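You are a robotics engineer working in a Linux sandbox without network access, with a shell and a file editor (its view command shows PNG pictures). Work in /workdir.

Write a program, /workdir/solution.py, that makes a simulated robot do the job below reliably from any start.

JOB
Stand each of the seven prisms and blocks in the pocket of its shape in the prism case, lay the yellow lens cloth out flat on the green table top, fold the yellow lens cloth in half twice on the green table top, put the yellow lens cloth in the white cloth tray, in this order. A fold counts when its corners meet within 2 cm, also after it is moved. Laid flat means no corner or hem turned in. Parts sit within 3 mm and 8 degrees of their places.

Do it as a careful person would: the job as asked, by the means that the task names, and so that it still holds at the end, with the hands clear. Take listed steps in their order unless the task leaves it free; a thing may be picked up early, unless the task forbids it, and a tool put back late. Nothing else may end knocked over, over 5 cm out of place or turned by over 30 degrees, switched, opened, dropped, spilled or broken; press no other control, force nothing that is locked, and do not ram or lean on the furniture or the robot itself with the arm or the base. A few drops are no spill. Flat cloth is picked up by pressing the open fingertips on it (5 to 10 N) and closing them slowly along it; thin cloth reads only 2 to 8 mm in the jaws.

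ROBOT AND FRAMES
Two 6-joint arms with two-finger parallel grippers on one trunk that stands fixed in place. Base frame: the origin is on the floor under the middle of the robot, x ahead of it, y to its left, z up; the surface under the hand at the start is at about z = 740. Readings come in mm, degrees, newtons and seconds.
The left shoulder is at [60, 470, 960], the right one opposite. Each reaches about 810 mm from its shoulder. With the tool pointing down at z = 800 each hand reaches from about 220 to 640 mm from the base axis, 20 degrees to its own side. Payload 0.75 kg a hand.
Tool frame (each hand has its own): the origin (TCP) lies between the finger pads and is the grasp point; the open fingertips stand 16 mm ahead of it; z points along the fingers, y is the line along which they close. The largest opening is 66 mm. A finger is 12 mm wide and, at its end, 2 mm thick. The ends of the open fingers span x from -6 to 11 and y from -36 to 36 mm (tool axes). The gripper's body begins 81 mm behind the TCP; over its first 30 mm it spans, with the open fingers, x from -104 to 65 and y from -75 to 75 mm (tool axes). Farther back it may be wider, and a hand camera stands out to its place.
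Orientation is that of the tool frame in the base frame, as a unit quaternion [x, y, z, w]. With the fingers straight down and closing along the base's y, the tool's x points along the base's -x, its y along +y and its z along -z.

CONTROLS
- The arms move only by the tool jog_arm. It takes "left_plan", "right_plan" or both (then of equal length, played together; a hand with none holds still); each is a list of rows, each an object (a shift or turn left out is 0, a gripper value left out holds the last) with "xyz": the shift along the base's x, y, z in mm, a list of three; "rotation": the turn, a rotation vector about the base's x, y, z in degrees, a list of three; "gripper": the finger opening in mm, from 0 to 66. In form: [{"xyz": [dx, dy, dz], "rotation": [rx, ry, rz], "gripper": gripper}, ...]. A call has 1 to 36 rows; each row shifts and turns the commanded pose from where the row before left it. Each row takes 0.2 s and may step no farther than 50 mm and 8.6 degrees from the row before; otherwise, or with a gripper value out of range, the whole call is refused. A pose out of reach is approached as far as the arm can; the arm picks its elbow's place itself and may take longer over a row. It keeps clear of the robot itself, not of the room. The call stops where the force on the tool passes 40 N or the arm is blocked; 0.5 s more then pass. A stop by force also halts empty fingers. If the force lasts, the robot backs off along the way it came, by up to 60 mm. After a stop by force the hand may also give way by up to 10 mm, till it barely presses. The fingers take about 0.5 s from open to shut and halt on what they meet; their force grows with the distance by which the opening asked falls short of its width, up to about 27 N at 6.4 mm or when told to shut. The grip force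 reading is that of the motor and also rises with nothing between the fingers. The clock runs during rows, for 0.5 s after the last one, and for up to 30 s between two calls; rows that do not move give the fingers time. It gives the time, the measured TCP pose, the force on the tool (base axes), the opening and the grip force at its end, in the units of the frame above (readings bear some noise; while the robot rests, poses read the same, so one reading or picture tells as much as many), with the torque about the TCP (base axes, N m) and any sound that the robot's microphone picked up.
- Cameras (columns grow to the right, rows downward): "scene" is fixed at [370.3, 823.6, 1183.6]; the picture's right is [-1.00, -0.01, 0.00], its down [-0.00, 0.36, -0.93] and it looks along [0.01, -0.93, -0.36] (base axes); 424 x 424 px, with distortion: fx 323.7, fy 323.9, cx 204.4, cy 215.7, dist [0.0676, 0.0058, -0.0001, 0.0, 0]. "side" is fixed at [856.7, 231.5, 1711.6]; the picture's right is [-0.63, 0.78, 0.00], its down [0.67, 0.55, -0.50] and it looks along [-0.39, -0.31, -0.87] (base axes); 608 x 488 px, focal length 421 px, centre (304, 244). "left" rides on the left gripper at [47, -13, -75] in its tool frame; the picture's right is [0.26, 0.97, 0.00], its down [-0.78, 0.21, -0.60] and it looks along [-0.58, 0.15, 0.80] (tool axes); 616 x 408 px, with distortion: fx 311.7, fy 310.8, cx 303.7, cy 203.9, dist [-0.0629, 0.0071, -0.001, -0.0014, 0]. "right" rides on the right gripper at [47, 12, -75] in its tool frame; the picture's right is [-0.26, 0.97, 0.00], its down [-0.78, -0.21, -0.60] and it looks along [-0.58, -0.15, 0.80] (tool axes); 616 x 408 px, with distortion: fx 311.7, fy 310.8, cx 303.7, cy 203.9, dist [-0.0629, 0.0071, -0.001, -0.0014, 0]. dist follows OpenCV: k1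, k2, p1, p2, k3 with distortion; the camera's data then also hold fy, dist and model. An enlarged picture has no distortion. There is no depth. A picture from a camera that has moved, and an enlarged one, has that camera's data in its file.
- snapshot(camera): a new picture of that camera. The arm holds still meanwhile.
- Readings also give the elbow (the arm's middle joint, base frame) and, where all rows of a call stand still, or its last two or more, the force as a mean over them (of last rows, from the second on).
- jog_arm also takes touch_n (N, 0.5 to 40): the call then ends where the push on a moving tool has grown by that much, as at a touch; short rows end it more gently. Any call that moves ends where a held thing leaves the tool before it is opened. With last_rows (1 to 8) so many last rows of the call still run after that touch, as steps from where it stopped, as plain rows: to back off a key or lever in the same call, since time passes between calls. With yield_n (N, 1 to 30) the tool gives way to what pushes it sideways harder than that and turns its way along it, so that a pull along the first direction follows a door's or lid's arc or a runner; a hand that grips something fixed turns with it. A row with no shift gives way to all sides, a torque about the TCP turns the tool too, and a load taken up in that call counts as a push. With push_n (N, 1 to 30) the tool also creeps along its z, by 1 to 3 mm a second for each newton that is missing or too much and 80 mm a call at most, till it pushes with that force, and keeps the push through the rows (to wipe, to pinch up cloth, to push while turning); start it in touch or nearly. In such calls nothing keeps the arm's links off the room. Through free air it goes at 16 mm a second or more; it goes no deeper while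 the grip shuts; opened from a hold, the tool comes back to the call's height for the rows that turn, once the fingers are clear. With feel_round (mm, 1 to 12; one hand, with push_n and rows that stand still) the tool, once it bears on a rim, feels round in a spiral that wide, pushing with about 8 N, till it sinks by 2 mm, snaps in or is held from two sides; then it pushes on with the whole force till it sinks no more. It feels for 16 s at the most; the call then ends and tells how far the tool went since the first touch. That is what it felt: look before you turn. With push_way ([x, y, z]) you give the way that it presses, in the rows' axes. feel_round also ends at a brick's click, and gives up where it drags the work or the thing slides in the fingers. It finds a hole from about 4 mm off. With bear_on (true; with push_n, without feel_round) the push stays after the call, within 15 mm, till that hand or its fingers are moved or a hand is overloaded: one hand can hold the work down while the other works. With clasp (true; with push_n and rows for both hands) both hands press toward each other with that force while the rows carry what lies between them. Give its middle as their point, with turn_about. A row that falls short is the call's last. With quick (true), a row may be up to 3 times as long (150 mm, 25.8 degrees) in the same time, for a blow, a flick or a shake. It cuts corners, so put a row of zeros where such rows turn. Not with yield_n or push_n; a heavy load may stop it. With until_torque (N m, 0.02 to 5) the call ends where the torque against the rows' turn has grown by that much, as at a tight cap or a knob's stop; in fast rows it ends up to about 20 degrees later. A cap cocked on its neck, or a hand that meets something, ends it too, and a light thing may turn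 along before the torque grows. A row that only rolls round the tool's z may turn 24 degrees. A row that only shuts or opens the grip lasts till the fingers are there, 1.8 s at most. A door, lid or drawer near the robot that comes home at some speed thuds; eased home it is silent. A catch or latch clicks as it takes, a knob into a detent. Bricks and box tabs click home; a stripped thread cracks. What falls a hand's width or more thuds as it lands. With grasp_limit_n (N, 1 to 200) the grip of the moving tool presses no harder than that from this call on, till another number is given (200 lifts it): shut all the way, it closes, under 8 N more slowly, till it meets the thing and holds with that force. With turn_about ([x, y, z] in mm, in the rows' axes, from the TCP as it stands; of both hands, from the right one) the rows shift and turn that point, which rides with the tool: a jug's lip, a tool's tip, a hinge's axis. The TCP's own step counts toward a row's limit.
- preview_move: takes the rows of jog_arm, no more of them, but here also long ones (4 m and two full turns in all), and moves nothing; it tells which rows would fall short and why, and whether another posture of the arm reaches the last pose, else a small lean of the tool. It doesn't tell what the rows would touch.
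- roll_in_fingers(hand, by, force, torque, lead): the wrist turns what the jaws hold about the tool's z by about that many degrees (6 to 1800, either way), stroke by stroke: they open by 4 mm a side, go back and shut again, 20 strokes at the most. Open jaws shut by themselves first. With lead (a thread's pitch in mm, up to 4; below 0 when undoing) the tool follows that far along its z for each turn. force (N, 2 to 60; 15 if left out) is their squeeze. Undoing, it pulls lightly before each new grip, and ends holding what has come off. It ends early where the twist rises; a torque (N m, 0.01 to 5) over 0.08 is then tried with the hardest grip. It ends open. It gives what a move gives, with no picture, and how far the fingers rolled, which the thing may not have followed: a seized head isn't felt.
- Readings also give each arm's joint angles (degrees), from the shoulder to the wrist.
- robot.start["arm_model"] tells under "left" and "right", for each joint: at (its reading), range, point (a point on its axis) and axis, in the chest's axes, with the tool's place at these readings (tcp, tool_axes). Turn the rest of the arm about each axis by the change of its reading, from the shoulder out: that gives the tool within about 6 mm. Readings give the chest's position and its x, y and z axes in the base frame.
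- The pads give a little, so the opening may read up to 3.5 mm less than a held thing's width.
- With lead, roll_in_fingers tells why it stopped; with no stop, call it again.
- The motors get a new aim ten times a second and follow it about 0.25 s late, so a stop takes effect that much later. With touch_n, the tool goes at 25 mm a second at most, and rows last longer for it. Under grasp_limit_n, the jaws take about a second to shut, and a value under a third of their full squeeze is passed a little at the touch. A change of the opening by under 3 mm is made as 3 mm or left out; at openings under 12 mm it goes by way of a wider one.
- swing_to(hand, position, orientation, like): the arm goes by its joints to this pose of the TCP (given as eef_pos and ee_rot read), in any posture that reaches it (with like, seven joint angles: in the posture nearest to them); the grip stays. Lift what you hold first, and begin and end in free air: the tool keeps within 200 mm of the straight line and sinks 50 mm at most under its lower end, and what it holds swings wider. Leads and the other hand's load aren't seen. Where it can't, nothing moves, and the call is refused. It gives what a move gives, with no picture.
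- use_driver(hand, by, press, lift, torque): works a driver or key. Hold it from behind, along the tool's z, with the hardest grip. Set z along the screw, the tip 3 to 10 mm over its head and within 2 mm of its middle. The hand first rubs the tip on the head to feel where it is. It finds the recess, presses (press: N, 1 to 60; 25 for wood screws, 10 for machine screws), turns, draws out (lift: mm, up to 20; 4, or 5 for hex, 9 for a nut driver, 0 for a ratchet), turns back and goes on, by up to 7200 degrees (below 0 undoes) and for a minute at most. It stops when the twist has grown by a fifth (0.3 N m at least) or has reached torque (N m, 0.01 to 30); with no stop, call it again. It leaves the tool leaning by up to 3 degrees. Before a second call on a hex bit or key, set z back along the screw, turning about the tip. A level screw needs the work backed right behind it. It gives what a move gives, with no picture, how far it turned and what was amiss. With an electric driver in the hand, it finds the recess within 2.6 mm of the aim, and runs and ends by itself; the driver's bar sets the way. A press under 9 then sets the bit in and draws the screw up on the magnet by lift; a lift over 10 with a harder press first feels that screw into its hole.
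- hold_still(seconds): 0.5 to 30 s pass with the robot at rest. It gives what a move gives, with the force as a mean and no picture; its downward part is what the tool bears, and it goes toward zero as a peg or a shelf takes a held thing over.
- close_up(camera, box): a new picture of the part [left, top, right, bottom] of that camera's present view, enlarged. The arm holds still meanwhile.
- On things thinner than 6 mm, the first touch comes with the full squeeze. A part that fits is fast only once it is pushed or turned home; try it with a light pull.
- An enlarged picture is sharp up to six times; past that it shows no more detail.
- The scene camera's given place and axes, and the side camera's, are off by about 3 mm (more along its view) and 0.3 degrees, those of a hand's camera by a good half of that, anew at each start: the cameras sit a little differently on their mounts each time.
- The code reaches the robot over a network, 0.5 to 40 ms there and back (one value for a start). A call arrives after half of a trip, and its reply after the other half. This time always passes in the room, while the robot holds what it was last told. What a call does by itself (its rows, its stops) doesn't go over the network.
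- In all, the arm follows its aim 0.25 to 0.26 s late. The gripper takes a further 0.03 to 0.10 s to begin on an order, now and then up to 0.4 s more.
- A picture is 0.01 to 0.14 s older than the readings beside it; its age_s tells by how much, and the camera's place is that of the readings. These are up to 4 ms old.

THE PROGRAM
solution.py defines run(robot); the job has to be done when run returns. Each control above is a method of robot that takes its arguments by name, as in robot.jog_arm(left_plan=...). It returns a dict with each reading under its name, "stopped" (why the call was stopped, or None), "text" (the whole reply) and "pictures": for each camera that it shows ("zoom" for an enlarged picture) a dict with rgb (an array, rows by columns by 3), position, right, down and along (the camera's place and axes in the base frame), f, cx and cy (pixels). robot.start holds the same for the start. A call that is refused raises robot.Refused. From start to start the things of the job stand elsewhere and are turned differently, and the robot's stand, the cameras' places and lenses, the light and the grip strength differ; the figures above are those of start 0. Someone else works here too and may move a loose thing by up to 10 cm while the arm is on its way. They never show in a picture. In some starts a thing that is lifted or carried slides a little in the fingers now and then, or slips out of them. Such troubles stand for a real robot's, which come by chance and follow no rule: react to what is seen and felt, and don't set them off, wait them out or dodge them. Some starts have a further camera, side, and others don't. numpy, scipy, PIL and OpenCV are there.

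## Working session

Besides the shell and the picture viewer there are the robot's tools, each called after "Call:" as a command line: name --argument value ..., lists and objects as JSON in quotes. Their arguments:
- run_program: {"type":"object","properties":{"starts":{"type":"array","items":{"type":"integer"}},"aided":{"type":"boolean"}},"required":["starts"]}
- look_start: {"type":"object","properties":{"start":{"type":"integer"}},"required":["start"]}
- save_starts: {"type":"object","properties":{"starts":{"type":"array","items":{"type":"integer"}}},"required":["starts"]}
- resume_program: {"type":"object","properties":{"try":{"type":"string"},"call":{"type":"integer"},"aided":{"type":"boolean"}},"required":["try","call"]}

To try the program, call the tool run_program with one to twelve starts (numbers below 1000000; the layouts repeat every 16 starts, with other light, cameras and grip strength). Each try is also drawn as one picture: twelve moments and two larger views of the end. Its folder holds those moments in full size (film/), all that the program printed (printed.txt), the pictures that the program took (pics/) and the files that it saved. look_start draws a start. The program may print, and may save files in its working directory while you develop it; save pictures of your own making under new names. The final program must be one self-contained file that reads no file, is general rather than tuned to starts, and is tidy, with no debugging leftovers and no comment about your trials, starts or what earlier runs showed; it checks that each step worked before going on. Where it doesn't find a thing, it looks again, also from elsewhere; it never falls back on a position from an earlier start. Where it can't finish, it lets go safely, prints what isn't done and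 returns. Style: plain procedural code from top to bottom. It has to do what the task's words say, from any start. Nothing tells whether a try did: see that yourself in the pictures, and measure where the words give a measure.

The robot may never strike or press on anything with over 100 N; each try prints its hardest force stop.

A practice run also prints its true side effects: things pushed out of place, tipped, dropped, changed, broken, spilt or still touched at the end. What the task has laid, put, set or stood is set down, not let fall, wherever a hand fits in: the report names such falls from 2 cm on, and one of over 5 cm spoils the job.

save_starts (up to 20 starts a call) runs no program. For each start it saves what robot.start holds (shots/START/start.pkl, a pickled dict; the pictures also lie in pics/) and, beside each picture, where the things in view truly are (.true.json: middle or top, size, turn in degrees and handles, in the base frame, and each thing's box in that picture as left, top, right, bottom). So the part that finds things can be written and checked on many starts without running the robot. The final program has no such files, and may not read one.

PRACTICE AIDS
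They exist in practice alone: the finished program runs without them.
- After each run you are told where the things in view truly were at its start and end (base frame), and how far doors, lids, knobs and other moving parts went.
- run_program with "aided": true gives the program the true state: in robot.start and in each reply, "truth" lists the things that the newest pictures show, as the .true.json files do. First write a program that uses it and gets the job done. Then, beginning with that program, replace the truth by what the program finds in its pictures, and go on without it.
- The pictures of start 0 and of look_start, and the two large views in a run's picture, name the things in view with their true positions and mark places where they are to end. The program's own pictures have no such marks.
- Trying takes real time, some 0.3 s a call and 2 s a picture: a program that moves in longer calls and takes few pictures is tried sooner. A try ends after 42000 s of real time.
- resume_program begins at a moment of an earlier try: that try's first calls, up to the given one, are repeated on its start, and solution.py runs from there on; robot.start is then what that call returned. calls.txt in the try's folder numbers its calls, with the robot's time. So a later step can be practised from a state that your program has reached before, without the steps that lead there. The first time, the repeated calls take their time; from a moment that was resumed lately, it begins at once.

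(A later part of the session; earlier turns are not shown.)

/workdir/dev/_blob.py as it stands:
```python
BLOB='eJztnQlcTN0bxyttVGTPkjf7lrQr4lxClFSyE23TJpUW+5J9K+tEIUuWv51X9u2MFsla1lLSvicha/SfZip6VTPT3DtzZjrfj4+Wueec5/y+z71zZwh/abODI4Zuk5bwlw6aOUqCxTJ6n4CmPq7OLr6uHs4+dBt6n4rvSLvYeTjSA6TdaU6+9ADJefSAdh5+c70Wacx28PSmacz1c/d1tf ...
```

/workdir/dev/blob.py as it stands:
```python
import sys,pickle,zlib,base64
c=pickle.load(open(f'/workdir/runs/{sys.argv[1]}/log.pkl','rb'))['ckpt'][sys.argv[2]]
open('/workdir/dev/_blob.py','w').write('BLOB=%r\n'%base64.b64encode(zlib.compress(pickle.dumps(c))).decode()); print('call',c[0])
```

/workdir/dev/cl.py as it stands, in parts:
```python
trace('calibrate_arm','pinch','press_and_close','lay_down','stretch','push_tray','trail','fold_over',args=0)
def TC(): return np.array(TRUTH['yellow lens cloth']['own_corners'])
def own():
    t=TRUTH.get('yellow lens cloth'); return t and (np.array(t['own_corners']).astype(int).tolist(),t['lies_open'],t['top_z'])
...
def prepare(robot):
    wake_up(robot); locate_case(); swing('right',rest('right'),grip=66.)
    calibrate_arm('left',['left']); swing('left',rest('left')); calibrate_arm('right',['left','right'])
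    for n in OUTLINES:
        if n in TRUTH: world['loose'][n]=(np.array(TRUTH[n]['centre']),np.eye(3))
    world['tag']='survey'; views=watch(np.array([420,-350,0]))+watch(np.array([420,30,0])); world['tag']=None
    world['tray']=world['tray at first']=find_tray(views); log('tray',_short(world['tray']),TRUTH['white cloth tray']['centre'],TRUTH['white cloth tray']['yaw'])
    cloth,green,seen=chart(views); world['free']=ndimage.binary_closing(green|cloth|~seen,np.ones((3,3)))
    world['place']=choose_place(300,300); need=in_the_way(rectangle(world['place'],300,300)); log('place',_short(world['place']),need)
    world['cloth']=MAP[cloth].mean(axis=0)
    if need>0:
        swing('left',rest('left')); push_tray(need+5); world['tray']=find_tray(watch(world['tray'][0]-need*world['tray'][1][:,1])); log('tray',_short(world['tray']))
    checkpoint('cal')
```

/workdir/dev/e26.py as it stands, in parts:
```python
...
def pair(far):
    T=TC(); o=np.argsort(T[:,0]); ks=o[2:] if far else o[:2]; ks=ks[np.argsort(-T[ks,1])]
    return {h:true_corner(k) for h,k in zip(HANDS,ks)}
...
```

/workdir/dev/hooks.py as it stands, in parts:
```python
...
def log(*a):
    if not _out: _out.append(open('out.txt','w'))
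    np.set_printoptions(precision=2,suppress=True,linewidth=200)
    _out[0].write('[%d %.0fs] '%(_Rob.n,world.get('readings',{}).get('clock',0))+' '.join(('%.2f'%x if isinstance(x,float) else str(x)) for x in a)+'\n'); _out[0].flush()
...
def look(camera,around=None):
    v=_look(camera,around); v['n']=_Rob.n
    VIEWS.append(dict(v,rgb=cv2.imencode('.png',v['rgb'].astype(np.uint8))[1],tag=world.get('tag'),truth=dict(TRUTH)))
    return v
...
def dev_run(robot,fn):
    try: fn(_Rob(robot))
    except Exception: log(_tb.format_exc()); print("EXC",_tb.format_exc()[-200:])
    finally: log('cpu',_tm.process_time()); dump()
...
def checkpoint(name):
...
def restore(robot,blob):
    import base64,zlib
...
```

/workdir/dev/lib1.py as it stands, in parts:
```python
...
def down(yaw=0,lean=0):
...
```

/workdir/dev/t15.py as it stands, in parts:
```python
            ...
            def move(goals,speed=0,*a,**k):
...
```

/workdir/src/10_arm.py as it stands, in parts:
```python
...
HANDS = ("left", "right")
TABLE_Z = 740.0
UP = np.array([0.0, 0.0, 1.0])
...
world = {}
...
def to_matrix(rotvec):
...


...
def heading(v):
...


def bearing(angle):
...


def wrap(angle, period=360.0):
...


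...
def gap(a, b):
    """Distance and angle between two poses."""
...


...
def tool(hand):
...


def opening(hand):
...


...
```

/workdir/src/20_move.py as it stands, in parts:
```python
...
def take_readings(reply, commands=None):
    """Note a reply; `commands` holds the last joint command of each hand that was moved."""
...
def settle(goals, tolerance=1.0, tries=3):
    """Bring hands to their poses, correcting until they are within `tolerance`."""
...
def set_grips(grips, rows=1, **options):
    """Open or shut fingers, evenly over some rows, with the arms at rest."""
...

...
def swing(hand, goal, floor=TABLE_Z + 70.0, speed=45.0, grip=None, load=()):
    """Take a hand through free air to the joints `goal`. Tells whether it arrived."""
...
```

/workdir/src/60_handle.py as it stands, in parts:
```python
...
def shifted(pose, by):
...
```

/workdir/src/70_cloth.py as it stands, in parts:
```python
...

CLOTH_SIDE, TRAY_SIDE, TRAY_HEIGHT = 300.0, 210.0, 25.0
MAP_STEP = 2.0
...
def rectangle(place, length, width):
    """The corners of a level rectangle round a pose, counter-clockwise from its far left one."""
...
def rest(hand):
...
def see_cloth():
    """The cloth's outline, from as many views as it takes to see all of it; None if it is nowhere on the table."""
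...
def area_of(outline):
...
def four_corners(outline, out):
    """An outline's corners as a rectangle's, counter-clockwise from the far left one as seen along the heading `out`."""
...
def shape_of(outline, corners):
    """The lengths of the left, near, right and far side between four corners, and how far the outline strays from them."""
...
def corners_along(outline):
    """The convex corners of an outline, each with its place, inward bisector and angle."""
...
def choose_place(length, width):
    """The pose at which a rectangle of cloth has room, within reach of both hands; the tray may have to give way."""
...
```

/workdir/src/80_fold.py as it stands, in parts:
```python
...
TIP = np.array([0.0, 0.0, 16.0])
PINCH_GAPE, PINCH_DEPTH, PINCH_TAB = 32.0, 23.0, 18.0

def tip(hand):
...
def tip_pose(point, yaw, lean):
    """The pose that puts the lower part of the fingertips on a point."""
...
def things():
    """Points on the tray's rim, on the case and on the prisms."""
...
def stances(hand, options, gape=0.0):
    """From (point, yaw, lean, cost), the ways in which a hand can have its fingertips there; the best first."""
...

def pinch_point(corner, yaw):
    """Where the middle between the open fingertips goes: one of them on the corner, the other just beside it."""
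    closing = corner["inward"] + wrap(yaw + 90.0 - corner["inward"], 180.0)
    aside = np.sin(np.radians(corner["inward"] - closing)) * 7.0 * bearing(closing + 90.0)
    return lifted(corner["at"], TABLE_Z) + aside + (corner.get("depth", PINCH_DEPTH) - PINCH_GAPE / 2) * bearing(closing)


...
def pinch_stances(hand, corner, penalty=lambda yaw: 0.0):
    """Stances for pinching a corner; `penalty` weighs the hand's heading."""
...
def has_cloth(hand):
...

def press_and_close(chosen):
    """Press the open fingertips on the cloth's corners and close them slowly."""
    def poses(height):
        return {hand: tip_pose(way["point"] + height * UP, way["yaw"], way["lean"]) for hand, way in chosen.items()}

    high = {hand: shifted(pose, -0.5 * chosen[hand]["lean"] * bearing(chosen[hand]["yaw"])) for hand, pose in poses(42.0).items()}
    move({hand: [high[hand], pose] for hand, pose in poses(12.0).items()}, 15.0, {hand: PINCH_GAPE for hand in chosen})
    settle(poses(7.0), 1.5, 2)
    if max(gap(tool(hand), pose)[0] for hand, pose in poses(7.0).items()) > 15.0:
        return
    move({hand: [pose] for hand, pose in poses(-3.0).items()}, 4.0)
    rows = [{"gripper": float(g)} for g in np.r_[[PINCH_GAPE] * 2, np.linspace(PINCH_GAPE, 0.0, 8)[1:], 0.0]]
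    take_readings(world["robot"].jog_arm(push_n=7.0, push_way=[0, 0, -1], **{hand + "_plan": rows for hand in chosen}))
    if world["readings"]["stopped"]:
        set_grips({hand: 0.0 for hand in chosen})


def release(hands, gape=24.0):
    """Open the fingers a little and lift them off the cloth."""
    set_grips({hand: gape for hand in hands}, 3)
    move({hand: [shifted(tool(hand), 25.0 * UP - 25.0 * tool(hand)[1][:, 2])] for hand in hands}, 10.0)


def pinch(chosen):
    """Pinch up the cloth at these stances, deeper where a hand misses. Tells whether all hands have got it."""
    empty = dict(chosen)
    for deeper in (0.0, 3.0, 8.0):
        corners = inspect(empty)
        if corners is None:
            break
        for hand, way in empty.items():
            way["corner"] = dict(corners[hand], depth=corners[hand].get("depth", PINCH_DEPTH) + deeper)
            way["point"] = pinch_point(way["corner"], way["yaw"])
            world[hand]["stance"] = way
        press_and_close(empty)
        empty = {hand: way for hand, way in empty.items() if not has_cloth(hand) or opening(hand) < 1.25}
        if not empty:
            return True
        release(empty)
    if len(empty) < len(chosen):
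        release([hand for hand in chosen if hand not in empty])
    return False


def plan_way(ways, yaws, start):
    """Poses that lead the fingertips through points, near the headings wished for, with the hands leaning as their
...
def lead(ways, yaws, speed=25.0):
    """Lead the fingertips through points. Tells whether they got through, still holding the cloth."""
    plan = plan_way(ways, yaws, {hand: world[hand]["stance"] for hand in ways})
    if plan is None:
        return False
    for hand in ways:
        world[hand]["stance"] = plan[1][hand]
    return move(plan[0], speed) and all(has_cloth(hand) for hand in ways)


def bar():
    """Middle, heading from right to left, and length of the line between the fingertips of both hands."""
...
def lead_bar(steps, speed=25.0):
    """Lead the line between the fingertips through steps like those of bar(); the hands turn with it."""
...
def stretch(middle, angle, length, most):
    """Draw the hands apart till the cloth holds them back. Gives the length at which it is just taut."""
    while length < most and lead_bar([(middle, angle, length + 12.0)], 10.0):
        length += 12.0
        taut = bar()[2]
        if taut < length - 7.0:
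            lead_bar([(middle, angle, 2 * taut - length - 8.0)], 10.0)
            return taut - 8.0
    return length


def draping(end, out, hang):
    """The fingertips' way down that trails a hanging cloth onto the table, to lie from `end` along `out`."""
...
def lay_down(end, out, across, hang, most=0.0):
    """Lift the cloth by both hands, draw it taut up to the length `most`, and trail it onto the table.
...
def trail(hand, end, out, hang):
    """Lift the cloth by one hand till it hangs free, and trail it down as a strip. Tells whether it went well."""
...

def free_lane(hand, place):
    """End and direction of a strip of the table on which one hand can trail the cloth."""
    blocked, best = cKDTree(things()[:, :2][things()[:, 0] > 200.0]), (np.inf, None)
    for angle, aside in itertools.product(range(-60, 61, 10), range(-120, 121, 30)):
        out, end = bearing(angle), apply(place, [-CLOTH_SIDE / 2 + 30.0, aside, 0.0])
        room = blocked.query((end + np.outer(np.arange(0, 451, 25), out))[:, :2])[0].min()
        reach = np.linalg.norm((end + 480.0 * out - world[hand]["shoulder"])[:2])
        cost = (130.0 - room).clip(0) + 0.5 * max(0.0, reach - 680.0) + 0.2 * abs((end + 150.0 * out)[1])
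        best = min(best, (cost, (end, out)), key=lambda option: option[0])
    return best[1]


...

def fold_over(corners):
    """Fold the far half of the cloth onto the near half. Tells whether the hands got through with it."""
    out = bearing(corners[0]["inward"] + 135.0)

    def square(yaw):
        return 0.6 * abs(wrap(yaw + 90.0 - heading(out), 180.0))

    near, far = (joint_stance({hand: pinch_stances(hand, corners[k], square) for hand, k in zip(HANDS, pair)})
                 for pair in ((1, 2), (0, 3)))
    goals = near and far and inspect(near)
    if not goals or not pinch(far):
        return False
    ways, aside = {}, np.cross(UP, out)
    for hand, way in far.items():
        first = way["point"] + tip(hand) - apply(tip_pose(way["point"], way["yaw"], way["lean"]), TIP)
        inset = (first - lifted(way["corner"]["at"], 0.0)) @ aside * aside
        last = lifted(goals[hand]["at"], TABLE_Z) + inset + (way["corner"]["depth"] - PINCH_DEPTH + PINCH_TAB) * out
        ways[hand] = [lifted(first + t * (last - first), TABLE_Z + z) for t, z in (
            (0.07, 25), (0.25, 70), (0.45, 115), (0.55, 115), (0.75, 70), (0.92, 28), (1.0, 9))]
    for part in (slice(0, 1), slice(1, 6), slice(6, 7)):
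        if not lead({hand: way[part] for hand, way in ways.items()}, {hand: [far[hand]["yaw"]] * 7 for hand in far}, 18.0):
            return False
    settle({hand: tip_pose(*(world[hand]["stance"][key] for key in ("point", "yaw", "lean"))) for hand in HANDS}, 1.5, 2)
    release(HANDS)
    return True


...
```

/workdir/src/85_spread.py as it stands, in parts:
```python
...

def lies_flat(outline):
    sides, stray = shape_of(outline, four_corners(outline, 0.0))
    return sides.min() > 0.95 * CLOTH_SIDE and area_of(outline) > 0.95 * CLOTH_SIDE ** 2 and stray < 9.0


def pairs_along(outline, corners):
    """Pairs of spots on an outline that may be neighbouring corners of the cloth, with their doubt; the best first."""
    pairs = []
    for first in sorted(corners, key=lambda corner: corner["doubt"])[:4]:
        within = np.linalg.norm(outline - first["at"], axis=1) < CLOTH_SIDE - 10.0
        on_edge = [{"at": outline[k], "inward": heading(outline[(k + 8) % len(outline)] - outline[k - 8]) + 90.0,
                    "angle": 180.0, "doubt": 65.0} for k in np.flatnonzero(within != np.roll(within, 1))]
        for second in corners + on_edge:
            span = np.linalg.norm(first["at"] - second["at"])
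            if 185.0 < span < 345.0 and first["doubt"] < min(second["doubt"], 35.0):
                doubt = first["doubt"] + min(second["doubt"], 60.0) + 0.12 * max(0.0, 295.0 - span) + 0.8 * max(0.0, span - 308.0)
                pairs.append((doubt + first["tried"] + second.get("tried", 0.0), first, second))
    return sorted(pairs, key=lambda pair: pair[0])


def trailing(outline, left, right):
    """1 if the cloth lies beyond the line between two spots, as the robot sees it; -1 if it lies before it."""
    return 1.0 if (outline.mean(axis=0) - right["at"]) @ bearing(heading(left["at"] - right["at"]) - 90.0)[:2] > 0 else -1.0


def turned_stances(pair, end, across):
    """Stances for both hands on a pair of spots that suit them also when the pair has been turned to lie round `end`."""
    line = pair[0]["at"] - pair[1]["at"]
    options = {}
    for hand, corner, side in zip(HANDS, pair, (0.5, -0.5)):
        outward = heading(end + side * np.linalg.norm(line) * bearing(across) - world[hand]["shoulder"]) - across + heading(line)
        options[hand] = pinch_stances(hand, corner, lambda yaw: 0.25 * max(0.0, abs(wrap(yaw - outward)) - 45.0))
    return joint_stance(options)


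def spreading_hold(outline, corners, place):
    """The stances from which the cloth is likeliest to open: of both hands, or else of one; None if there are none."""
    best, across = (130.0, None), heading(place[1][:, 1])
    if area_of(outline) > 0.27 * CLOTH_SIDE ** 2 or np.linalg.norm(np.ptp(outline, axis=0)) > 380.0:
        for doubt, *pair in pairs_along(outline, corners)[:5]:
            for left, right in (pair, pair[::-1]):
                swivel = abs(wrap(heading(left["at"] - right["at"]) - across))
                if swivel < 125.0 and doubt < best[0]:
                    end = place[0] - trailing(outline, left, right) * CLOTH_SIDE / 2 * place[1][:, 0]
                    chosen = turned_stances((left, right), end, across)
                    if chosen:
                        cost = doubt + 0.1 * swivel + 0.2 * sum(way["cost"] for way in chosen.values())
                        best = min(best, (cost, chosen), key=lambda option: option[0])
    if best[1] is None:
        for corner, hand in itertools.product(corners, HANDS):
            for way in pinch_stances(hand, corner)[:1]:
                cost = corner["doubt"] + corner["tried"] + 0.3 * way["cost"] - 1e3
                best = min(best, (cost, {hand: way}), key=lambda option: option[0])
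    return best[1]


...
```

View /workdir/v/a.png

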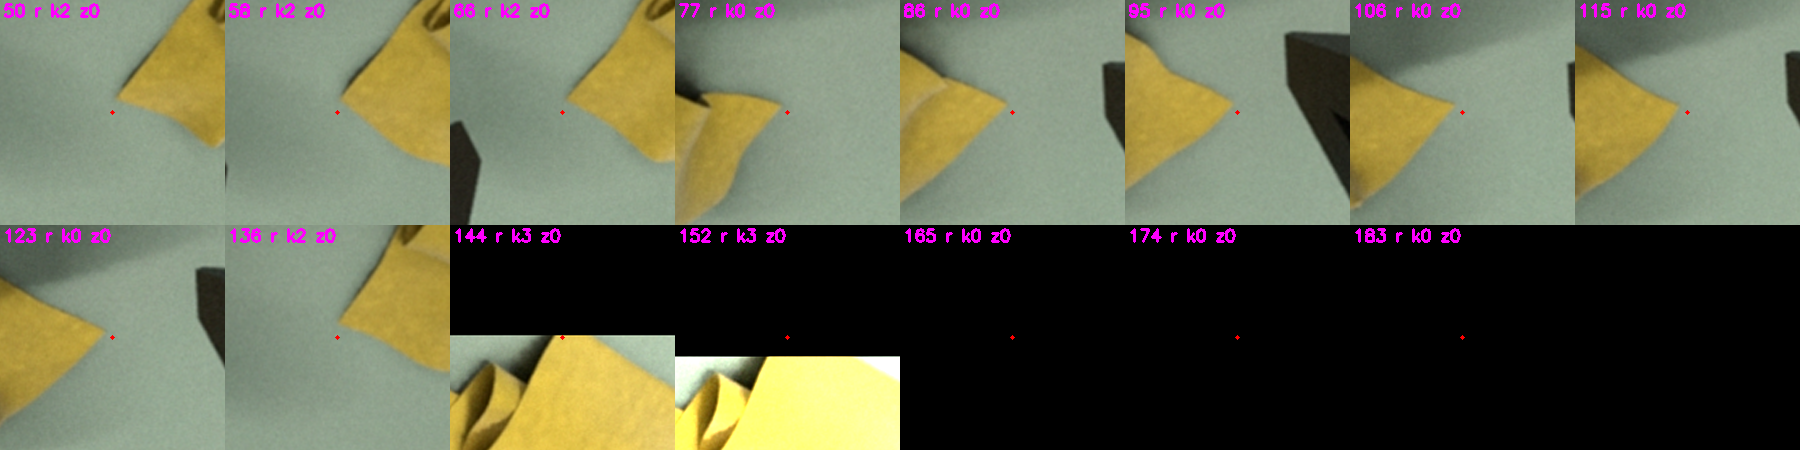

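```bash
cd /workdir && python3 - <<'E'
s=open('src/70_cloth.py').read()
s=s.replace("CLOTH_SIDE, TRAY_SIDE, TRAY_HEIGHT = 300.0,","CLOTH_SIDE, TRAY_SIDE, TRAY_HEIGHT = 290.0,")
open('src/70_cloth.py','w').write(s)
s=open('src/80_fold.py').read()
s=s.replace("PINCH_GAPE, PINCH_DEPTH, PINCH_TAB = 32.0, 23.0, 18.0","""PINCH_GAPE = 32.0
# Ways to pinch: how far in the inner fingertip goes, the hand's roll at first and at last, the share of the way it goes along.
PINCHES = [(25.0, 4.5, 12.0, 1.0), (25.0, 4.5, 12.0, 0.0), (38.0, 3.0, 3.0, 1.0)]""")
s=s.replace('''def pinch_point(corner, yaw):
    """Where the middle between the open fingertips goes: one of them on the corner, the other just beside it."""
    closing = corner["inward"] + wrap(yaw + 90.0 - corner["inward"], 180.0)
''','''def closing_way(corner, yaw):
    """The heading from the outer finger to the inner one."""
    return corner["inward"] + wrap(yaw + 90.0 - corner["inward"], 180.0)


def pinch_point(corner, yaw, depth=PINCHES[0][0]):
    """Where the middle between the open fingertips goes: one of them on the corner, the other just beside it."""
    closing = closing_way(corner, yaw)
''').replace('(corner.get("depth", PINCH_DEPTH) - PINCH_GAPE / 2)','(depth - PINCH_GAPE / 2)')
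a=s.index('def press_and_close('); b=s.index('def release(')
s=s[:a]+'''def closing_rows(way):
    """Rows that close the fingers along the table, rolling the hand so that the outer fingertip stays down."""
    closing, (_, first, last, along) = closing_way(way["corner"], way["yaw"]), way["style"]
    gapes = np.r_[[PINCH_GAPE] * 3, np.linspace(PINCH_GAPE, 0.0, 9)[1:], 0.0]
    rolls = np.minimum(first * PINCH_GAPE / (gapes + 1e-6), last)
    return [{"gripper": float(gape), "xyz": (-along * step / 2 * bearing(closing)).tolist(),
             "rotation": (roll * bearing(closing - 90.0)).tolist()}
            for gape, step, roll in zip(gapes[1:], np.diff(gapes), np.diff(rolls))]


def pinch_pose(way, height):
    """A stance's pose at a height, rolled so that the outer fingertip is the lower one."""
    position, R = tip_pose(way["point"] + height * UP, way["yaw"], way["lean"])
    rolled = to_matrix(way["style"][1] * bearing(closing_way(way["corner"], way["yaw"]) - 90.0)) @ R
    return position + (R - rolled) @ TIP, rolled


def press_and_close(chosen):
    """Press the open fingertips on the cloth's corners and close them slowly."""
    def poses(height):
        return {hand: pinch_pose(way, height) for hand, way in chosen.items()}

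    high = {hand: shifted(pose, -0.5 * chosen[hand]["lean"] * bearing(chosen[hand]["yaw"])) for hand, pose in poses(42.0).items()}
    move({hand: [high[hand], pose] for hand, pose in poses(13.0).items()}, 15.0, {hand: PINCH_GAPE for hand in chosen})
    settle(poses(8.0), 1.5, 2)
    if max(gap(tool(hand), pose)[0] for hand, pose in poses(8.0).items()) > 15.0:
        return
    move({hand: [pose] for hand, pose in poses(-2.0).items()}, 4.0)
    plans = {hand + "_plan": closing_rows(way) for hand, way in chosen.items()}
    if take_readings(world["robot"].jog_arm(push_n=7.0, push_way=[0, 0, -1], **plans))["stopped"]:
        set_grips({hand: 0.0 for hand in chosen})


'''+s[b:]
s=s.replace('''    for deeper in (0.0, 3.0, 8.0):
''','''    for style in pinch_order():
''').replace('''            way["corner"] = dict(corners[hand], depth=corners[hand].get("depth", PINCH_DEPTH) + deeper)
            way["point"] = pinch_point(way["corner"], way["yaw"])
''','''            way.update(corner=corners[hand], style=style, point=pinch_point(corners[hand], way["yaw"], style[0]))
''')
s=s.replace('(way["corner"]["depth"] - PINCH_DEPTH + PINCH_TAB) * out','(way["style"][0] - 5.0) * out')
s=s.replace('''    while length < most and lead_bar([(middle, angle, length + 12.0)], 10.0):
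        length += 12.0
        taut = bar()[2]
        if taut < length - 7.0:
            lead_bar([(middle, angle, 2 * taut - length - 8.0)], 10.0)
            return taut - 8.0''','''    while length < most and lead_bar([(middle, angle, length + 9.0)], 10.0):
        length += 9.0
        taut = bar()[2]
        if taut < length - 6.0:
            lead_bar([(middle, angle, 2 * taut - length - 6.0)], 10.0)
            return taut - 6.0''')
s=s.replace('''    plan = plan_way(ways, yaws, {hand: world[hand]["stance"] for hand in ways})
    if plan is None:''','''    plan = plan_way(ways, yaws, {hand: world[hand]["stance"] for hand in ways})
    if plan is None or not all(has_cloth(hand) for hand in ways):''')
a=s.index('def free_lane('); b=s.index('def fold_over(')
s=s[:a]+'''def trail_across(hand, place):
    """Trail the cloth along a free strip of the table that both hands reach. Gives its direction, or None."""
    blocked, lanes, shoulder = cKDTree(things()[things()[:, 0] > 200.0, :2]), [], world[hand]["shoulder"]
    for angle, x, y in itertools.product(range(0, 360, 15), (-30, 0, 30, 60), range(-90, 91, 30)):
        out = bearing(angle)
        lane = place[0] + [x, y, 0.0] + np.outer(np.linspace(-190.0, 190.0, 17), out)
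        cost = (130.0 - blocked.query(lane[:, :2])[0].min()).clip(0) + 4.0 * (265.0 - lane[:, 0].min()).clip(0)
        reach = np.linalg.norm([(lane[0] - shoulder)[:2], (draping(lane[0], out, 360.0)[0] - shoulder)[:2]], axis=1)
        cost += 1.5 * (reach - [680.0, 720.0]).clip(0).sum() + 0.3 * abs(lane[8, 1]) + 0.3 * abs(abs(out[1]) * 100.0 - 70.0)
        lanes.append((cost, lane[0], out))
    for _, end, out in sorted(lanes, key=lambda lane: lane[0])[:12:2]:
        if trail(hand, end, out, 360.0):
            return out
    return None


def put_down(place):
    """Set down whatever the hands still hold, and let go of it."""
    holding = [hand for hand in HANDS if has_cloth(hand)]
    if holding and tip(holding[-1])[2] > TABLE_Z + 30.0:
        hand = max(holding, key=opening)
        other, holding = HANDS[hand == "left"], [hand]
        release([other], 66.0)
        swing(other, rest(other))
        if trail_across(hand, place) is None and has_cloth(hand):
            outward = heading(place[0] - world[hand]["shoulder"])
            low = stances(hand, [(place[0] + 20.0 * UP, outward, lean, 0.0) for lean in (0, 15, 30, 45)])
            swing(hand, low[0]["q"], TABLE_Z + 200.0, 25.0)
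    if holding:
        release(holding)


'''+s[b:]
open('src/80_fold.py','w').write(s)

s=open('src/85_spread.py').read()
a=s.index('def lies_flat('); b=s.index('def trailing(')
s=s[:a]+'''def lies_flat(outline):
    sides, stray = shape_of(outline, four_corners(outline, 0.0))
    return sides.min() > 0.94 * CLOTH_SIDE and area_of(outline) > 0.95 * CLOTH_SIDE ** 2 and stray < 9.0


def spot_on(outline, k, doubt):
    """A point of an outline, described like a corner."""
    ahead, behind = outline[(k + 12) % len(outline)] - outline[k], outline[k - 12] - outline[k]
    angle = (heading(behind) - heading(ahead)) % 360.0
    return {"at": outline[k], "inward": heading(ahead) + angle / 2, "angle": angle, "doubt": doubt}


def likely_corners(outline, last):
    """An outline's corners, with less doubt on those that the last lay makes likely to be the cloth's own."""
    corners, is_open = corners_along(outline), area_of(outline) > 0.72 * CLOTH_SIDE ** 2
    known = [(spot, doubt) for spot, doubt in last["held"] if doubt < 12.0 or is_open]
    if last["out"] is not None:
        known.append((outline[(outline @ last["out"][:2]).argmax()], 0.0))
    for spot, doubt in known:
        near = [corner for corner in corners if np.linalg.norm(corner["at"] - spot[:2]) < 32.0]
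        if not near:
            near = [spot_on(outline, np.linalg.norm(outline - spot[:2], axis=1).argmin(), 40.0)]
            corners += near
        corner = min(near, key=lambda corner: corner["doubt"])
        corner["doubt"] = corner["doubt"] + 20.0 if is_open and doubt else 1.0 + 0.2 * min(corner["doubt"], 40.0)
    for corner in corners:
        corner["doubt"] += 25.0 * sum(np.linalg.norm(corner["at"] - spot) < 40.0 for spot in last["missed"])
    return corners


def pairs_along(outline, corners, spent):
    """Pairs of spots on an outline that may be neighbouring corners of the cloth, with their doubt; the best first."""
    pairs = []
    for first in sorted(corners, key=lambda corner: corner["doubt"])[:4]:
        within = np.linalg.norm(outline - first["at"], axis=1) < 0.85 * CLOTH_SIDE
        for second in corners + [spot_on(outline, k, 50.0) for k in np.flatnonzero(within != np.roll(within, 1))]:
            span = np.linalg.norm(first["at"] - second["at"])
            doubt = first["doubt"] + min(second["doubt"], 50.0) + 0.15 * max(0.0, 275.0 - span) + 1.5 * max(0.0, span - 298.0)
            if spent and all(min(np.linalg.norm(c["at"] - spot[:2]) for spot in spent) < 55.0 for c in (first, second)):
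                doubt += 70.0
            if span > 150.0 and first["doubt"] < min(second["doubt"], 35.0):
                pairs.append((doubt, first, second))
    return sorted(pairs, key=lambda pair: pair[0])


'''+s[b:]
a=s.index('def spreading_hold(')
s=s[:a]+'''def spreading_hold(outline, last, place):
    """The stances from which the cloth is likeliest to open: of both hands, or else of one; None if there are none."""
    corners, spent = likely_corners(outline, last), [spot for spot, _ in last["held"]]
    if len(spent) == 1 and last["out"] is not None:
        spent.append(outline[(outline @ last["out"][:2]).argmax()])
    best, across = (110.0, None), heading(place[1][:, 1])
    for doubt, *pair in pairs_along(outline, corners, spent)[:6]:
        for left, right in (pair, pair[::-1]):
            swivel = abs(wrap(heading(left["at"] - right["at"]) - across))
            if swivel < 125.0 and doubt < best[0]:
                end = place[0] - trailing(outline, left, right) * CLOTH_SIDE / 2 * place[1][:, 0]
                chosen = turned_stances((left, right), end, across)
                if chosen:
                    cost = doubt + 0.05 * swivel + 0.2 * sum(way["cost"] for way in chosen.values())
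                    best = min(best, (cost, chosen), key=lambda option: option[0])
    if best[1] is None:
        for corner, hand in itertools.product(corners, HANDS):
            for way in pinch_stances(hand, corner)[:1]:
                best = min(best, (corner["doubt"] + 0.3 * way["cost"] - 1e3, {hand: way}), key=lambda option: option[0])
    return best[1]


def spread_cloth():
    """Lay the cloth out flat, by hanging it from spots ever nearer to two of its corners. Gives its outline, or None."""
    place, last = world["place"], {"held": [], "out": None, "missed": []}
    for _ in range(9):
        outline = see_cloth()
        if outline is None or lies_flat(outline):
            return outline
        world["last"] = last
        checkpoint("w%d" % _)
        chosen = spreading_hold(outline, last, place)
        log("CHOSE", chosen and {h: (w["corner"]["at"].round().tolist(), round(w["corner"]["doubt"])) for h, w in chosen.items()})
        if chosen is None:
            return None
        for hand in HANDS:
            if hand not in chosen:
                swing(hand, rest(hand))
        if not pinch(chosen):
            last["missed"] += [way["corner"]["at"] for way in chosen.values()]
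            continue
        if len(chosen) == 1:
            out = trail_across(*chosen, place)
        else:
            out = place[1][:, 0] * trailing(outline, *(way["corner"] for way in chosen.values()))
            if lay_down(place[0] - (CLOTH_SIDE / 2 - 15.0) * out, out, heading(place[1][:, 1]), 280.0, 340.0) is None:
                out = None
        held = [(tip(hand), way["corner"]["doubt"]) for hand, way in chosen.items()]
        last = {"held": [] if out is None else held, "out": out, "missed": []}
        put_down(place)
        world["cloth"] = place[0]
    return None
'''
open('src/85_spread.py','w').write(s)
s=open('dev/cl.py').read()
s=s.replace("'press_and_close',","").replace("choose_place(300,300)","choose_place(295,295)").replace("rectangle(world['place'],300,300)","rectangle(world['place'],295,295)")
s+='''
ORDER=None
def pinch_order():
    if ORDER: return [PINCHES[k] for k in ORDER]
    r=np.random.default_rng(int(world['readings']['clock']*1000)); return [PINCHES[k] for k in r.permutation(len(PINCHES))]
_pc=press_and_close
def press_and_close(ch):
    T=TC(); _pc(ch)
    for h,w in ch.items():
        d=np.linalg.norm(T[:,:2]-w['corner']['at'],axis=1); k=d.argmin(); seen=world.setdefault('pinched',[])
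        log('PINCH',h[0],'style',PINCHES.index(w['style']),'off %d lean %d ang %d'%(wrap(w['yaw']+90-w['corner']['inward'],180),w['lean'],w['corner']['angle']),'k%d d%d z%d'%(k,d[k],T[k,2]-741),'used' if k in seen else 'new','open',opening(h))
        if d[k]<20 and has_cloth(h): seen.append(k)
'''
open('dev/cl.py','w').write(s)
E
cat > dev/e28.py <<'E'
ORDER=[0,1,2]
def main(robot):
    restore(robot,BLOB); o=see_cloth()
    fold_over(four_corners(o,heading(world['place'][1][:,0]))); put_down(world['place']); world['tag']='after'; look('left'); look('right'); o=see_cloth(); checkpoint('fold1')
def run(robot): dev_run(robot,main)
E
python3 dev/blob.py 027_start1 w6;  dev/mk.sh dev/_blob.py dev/cl.py dev/e28.py
```

```text
call 154
```

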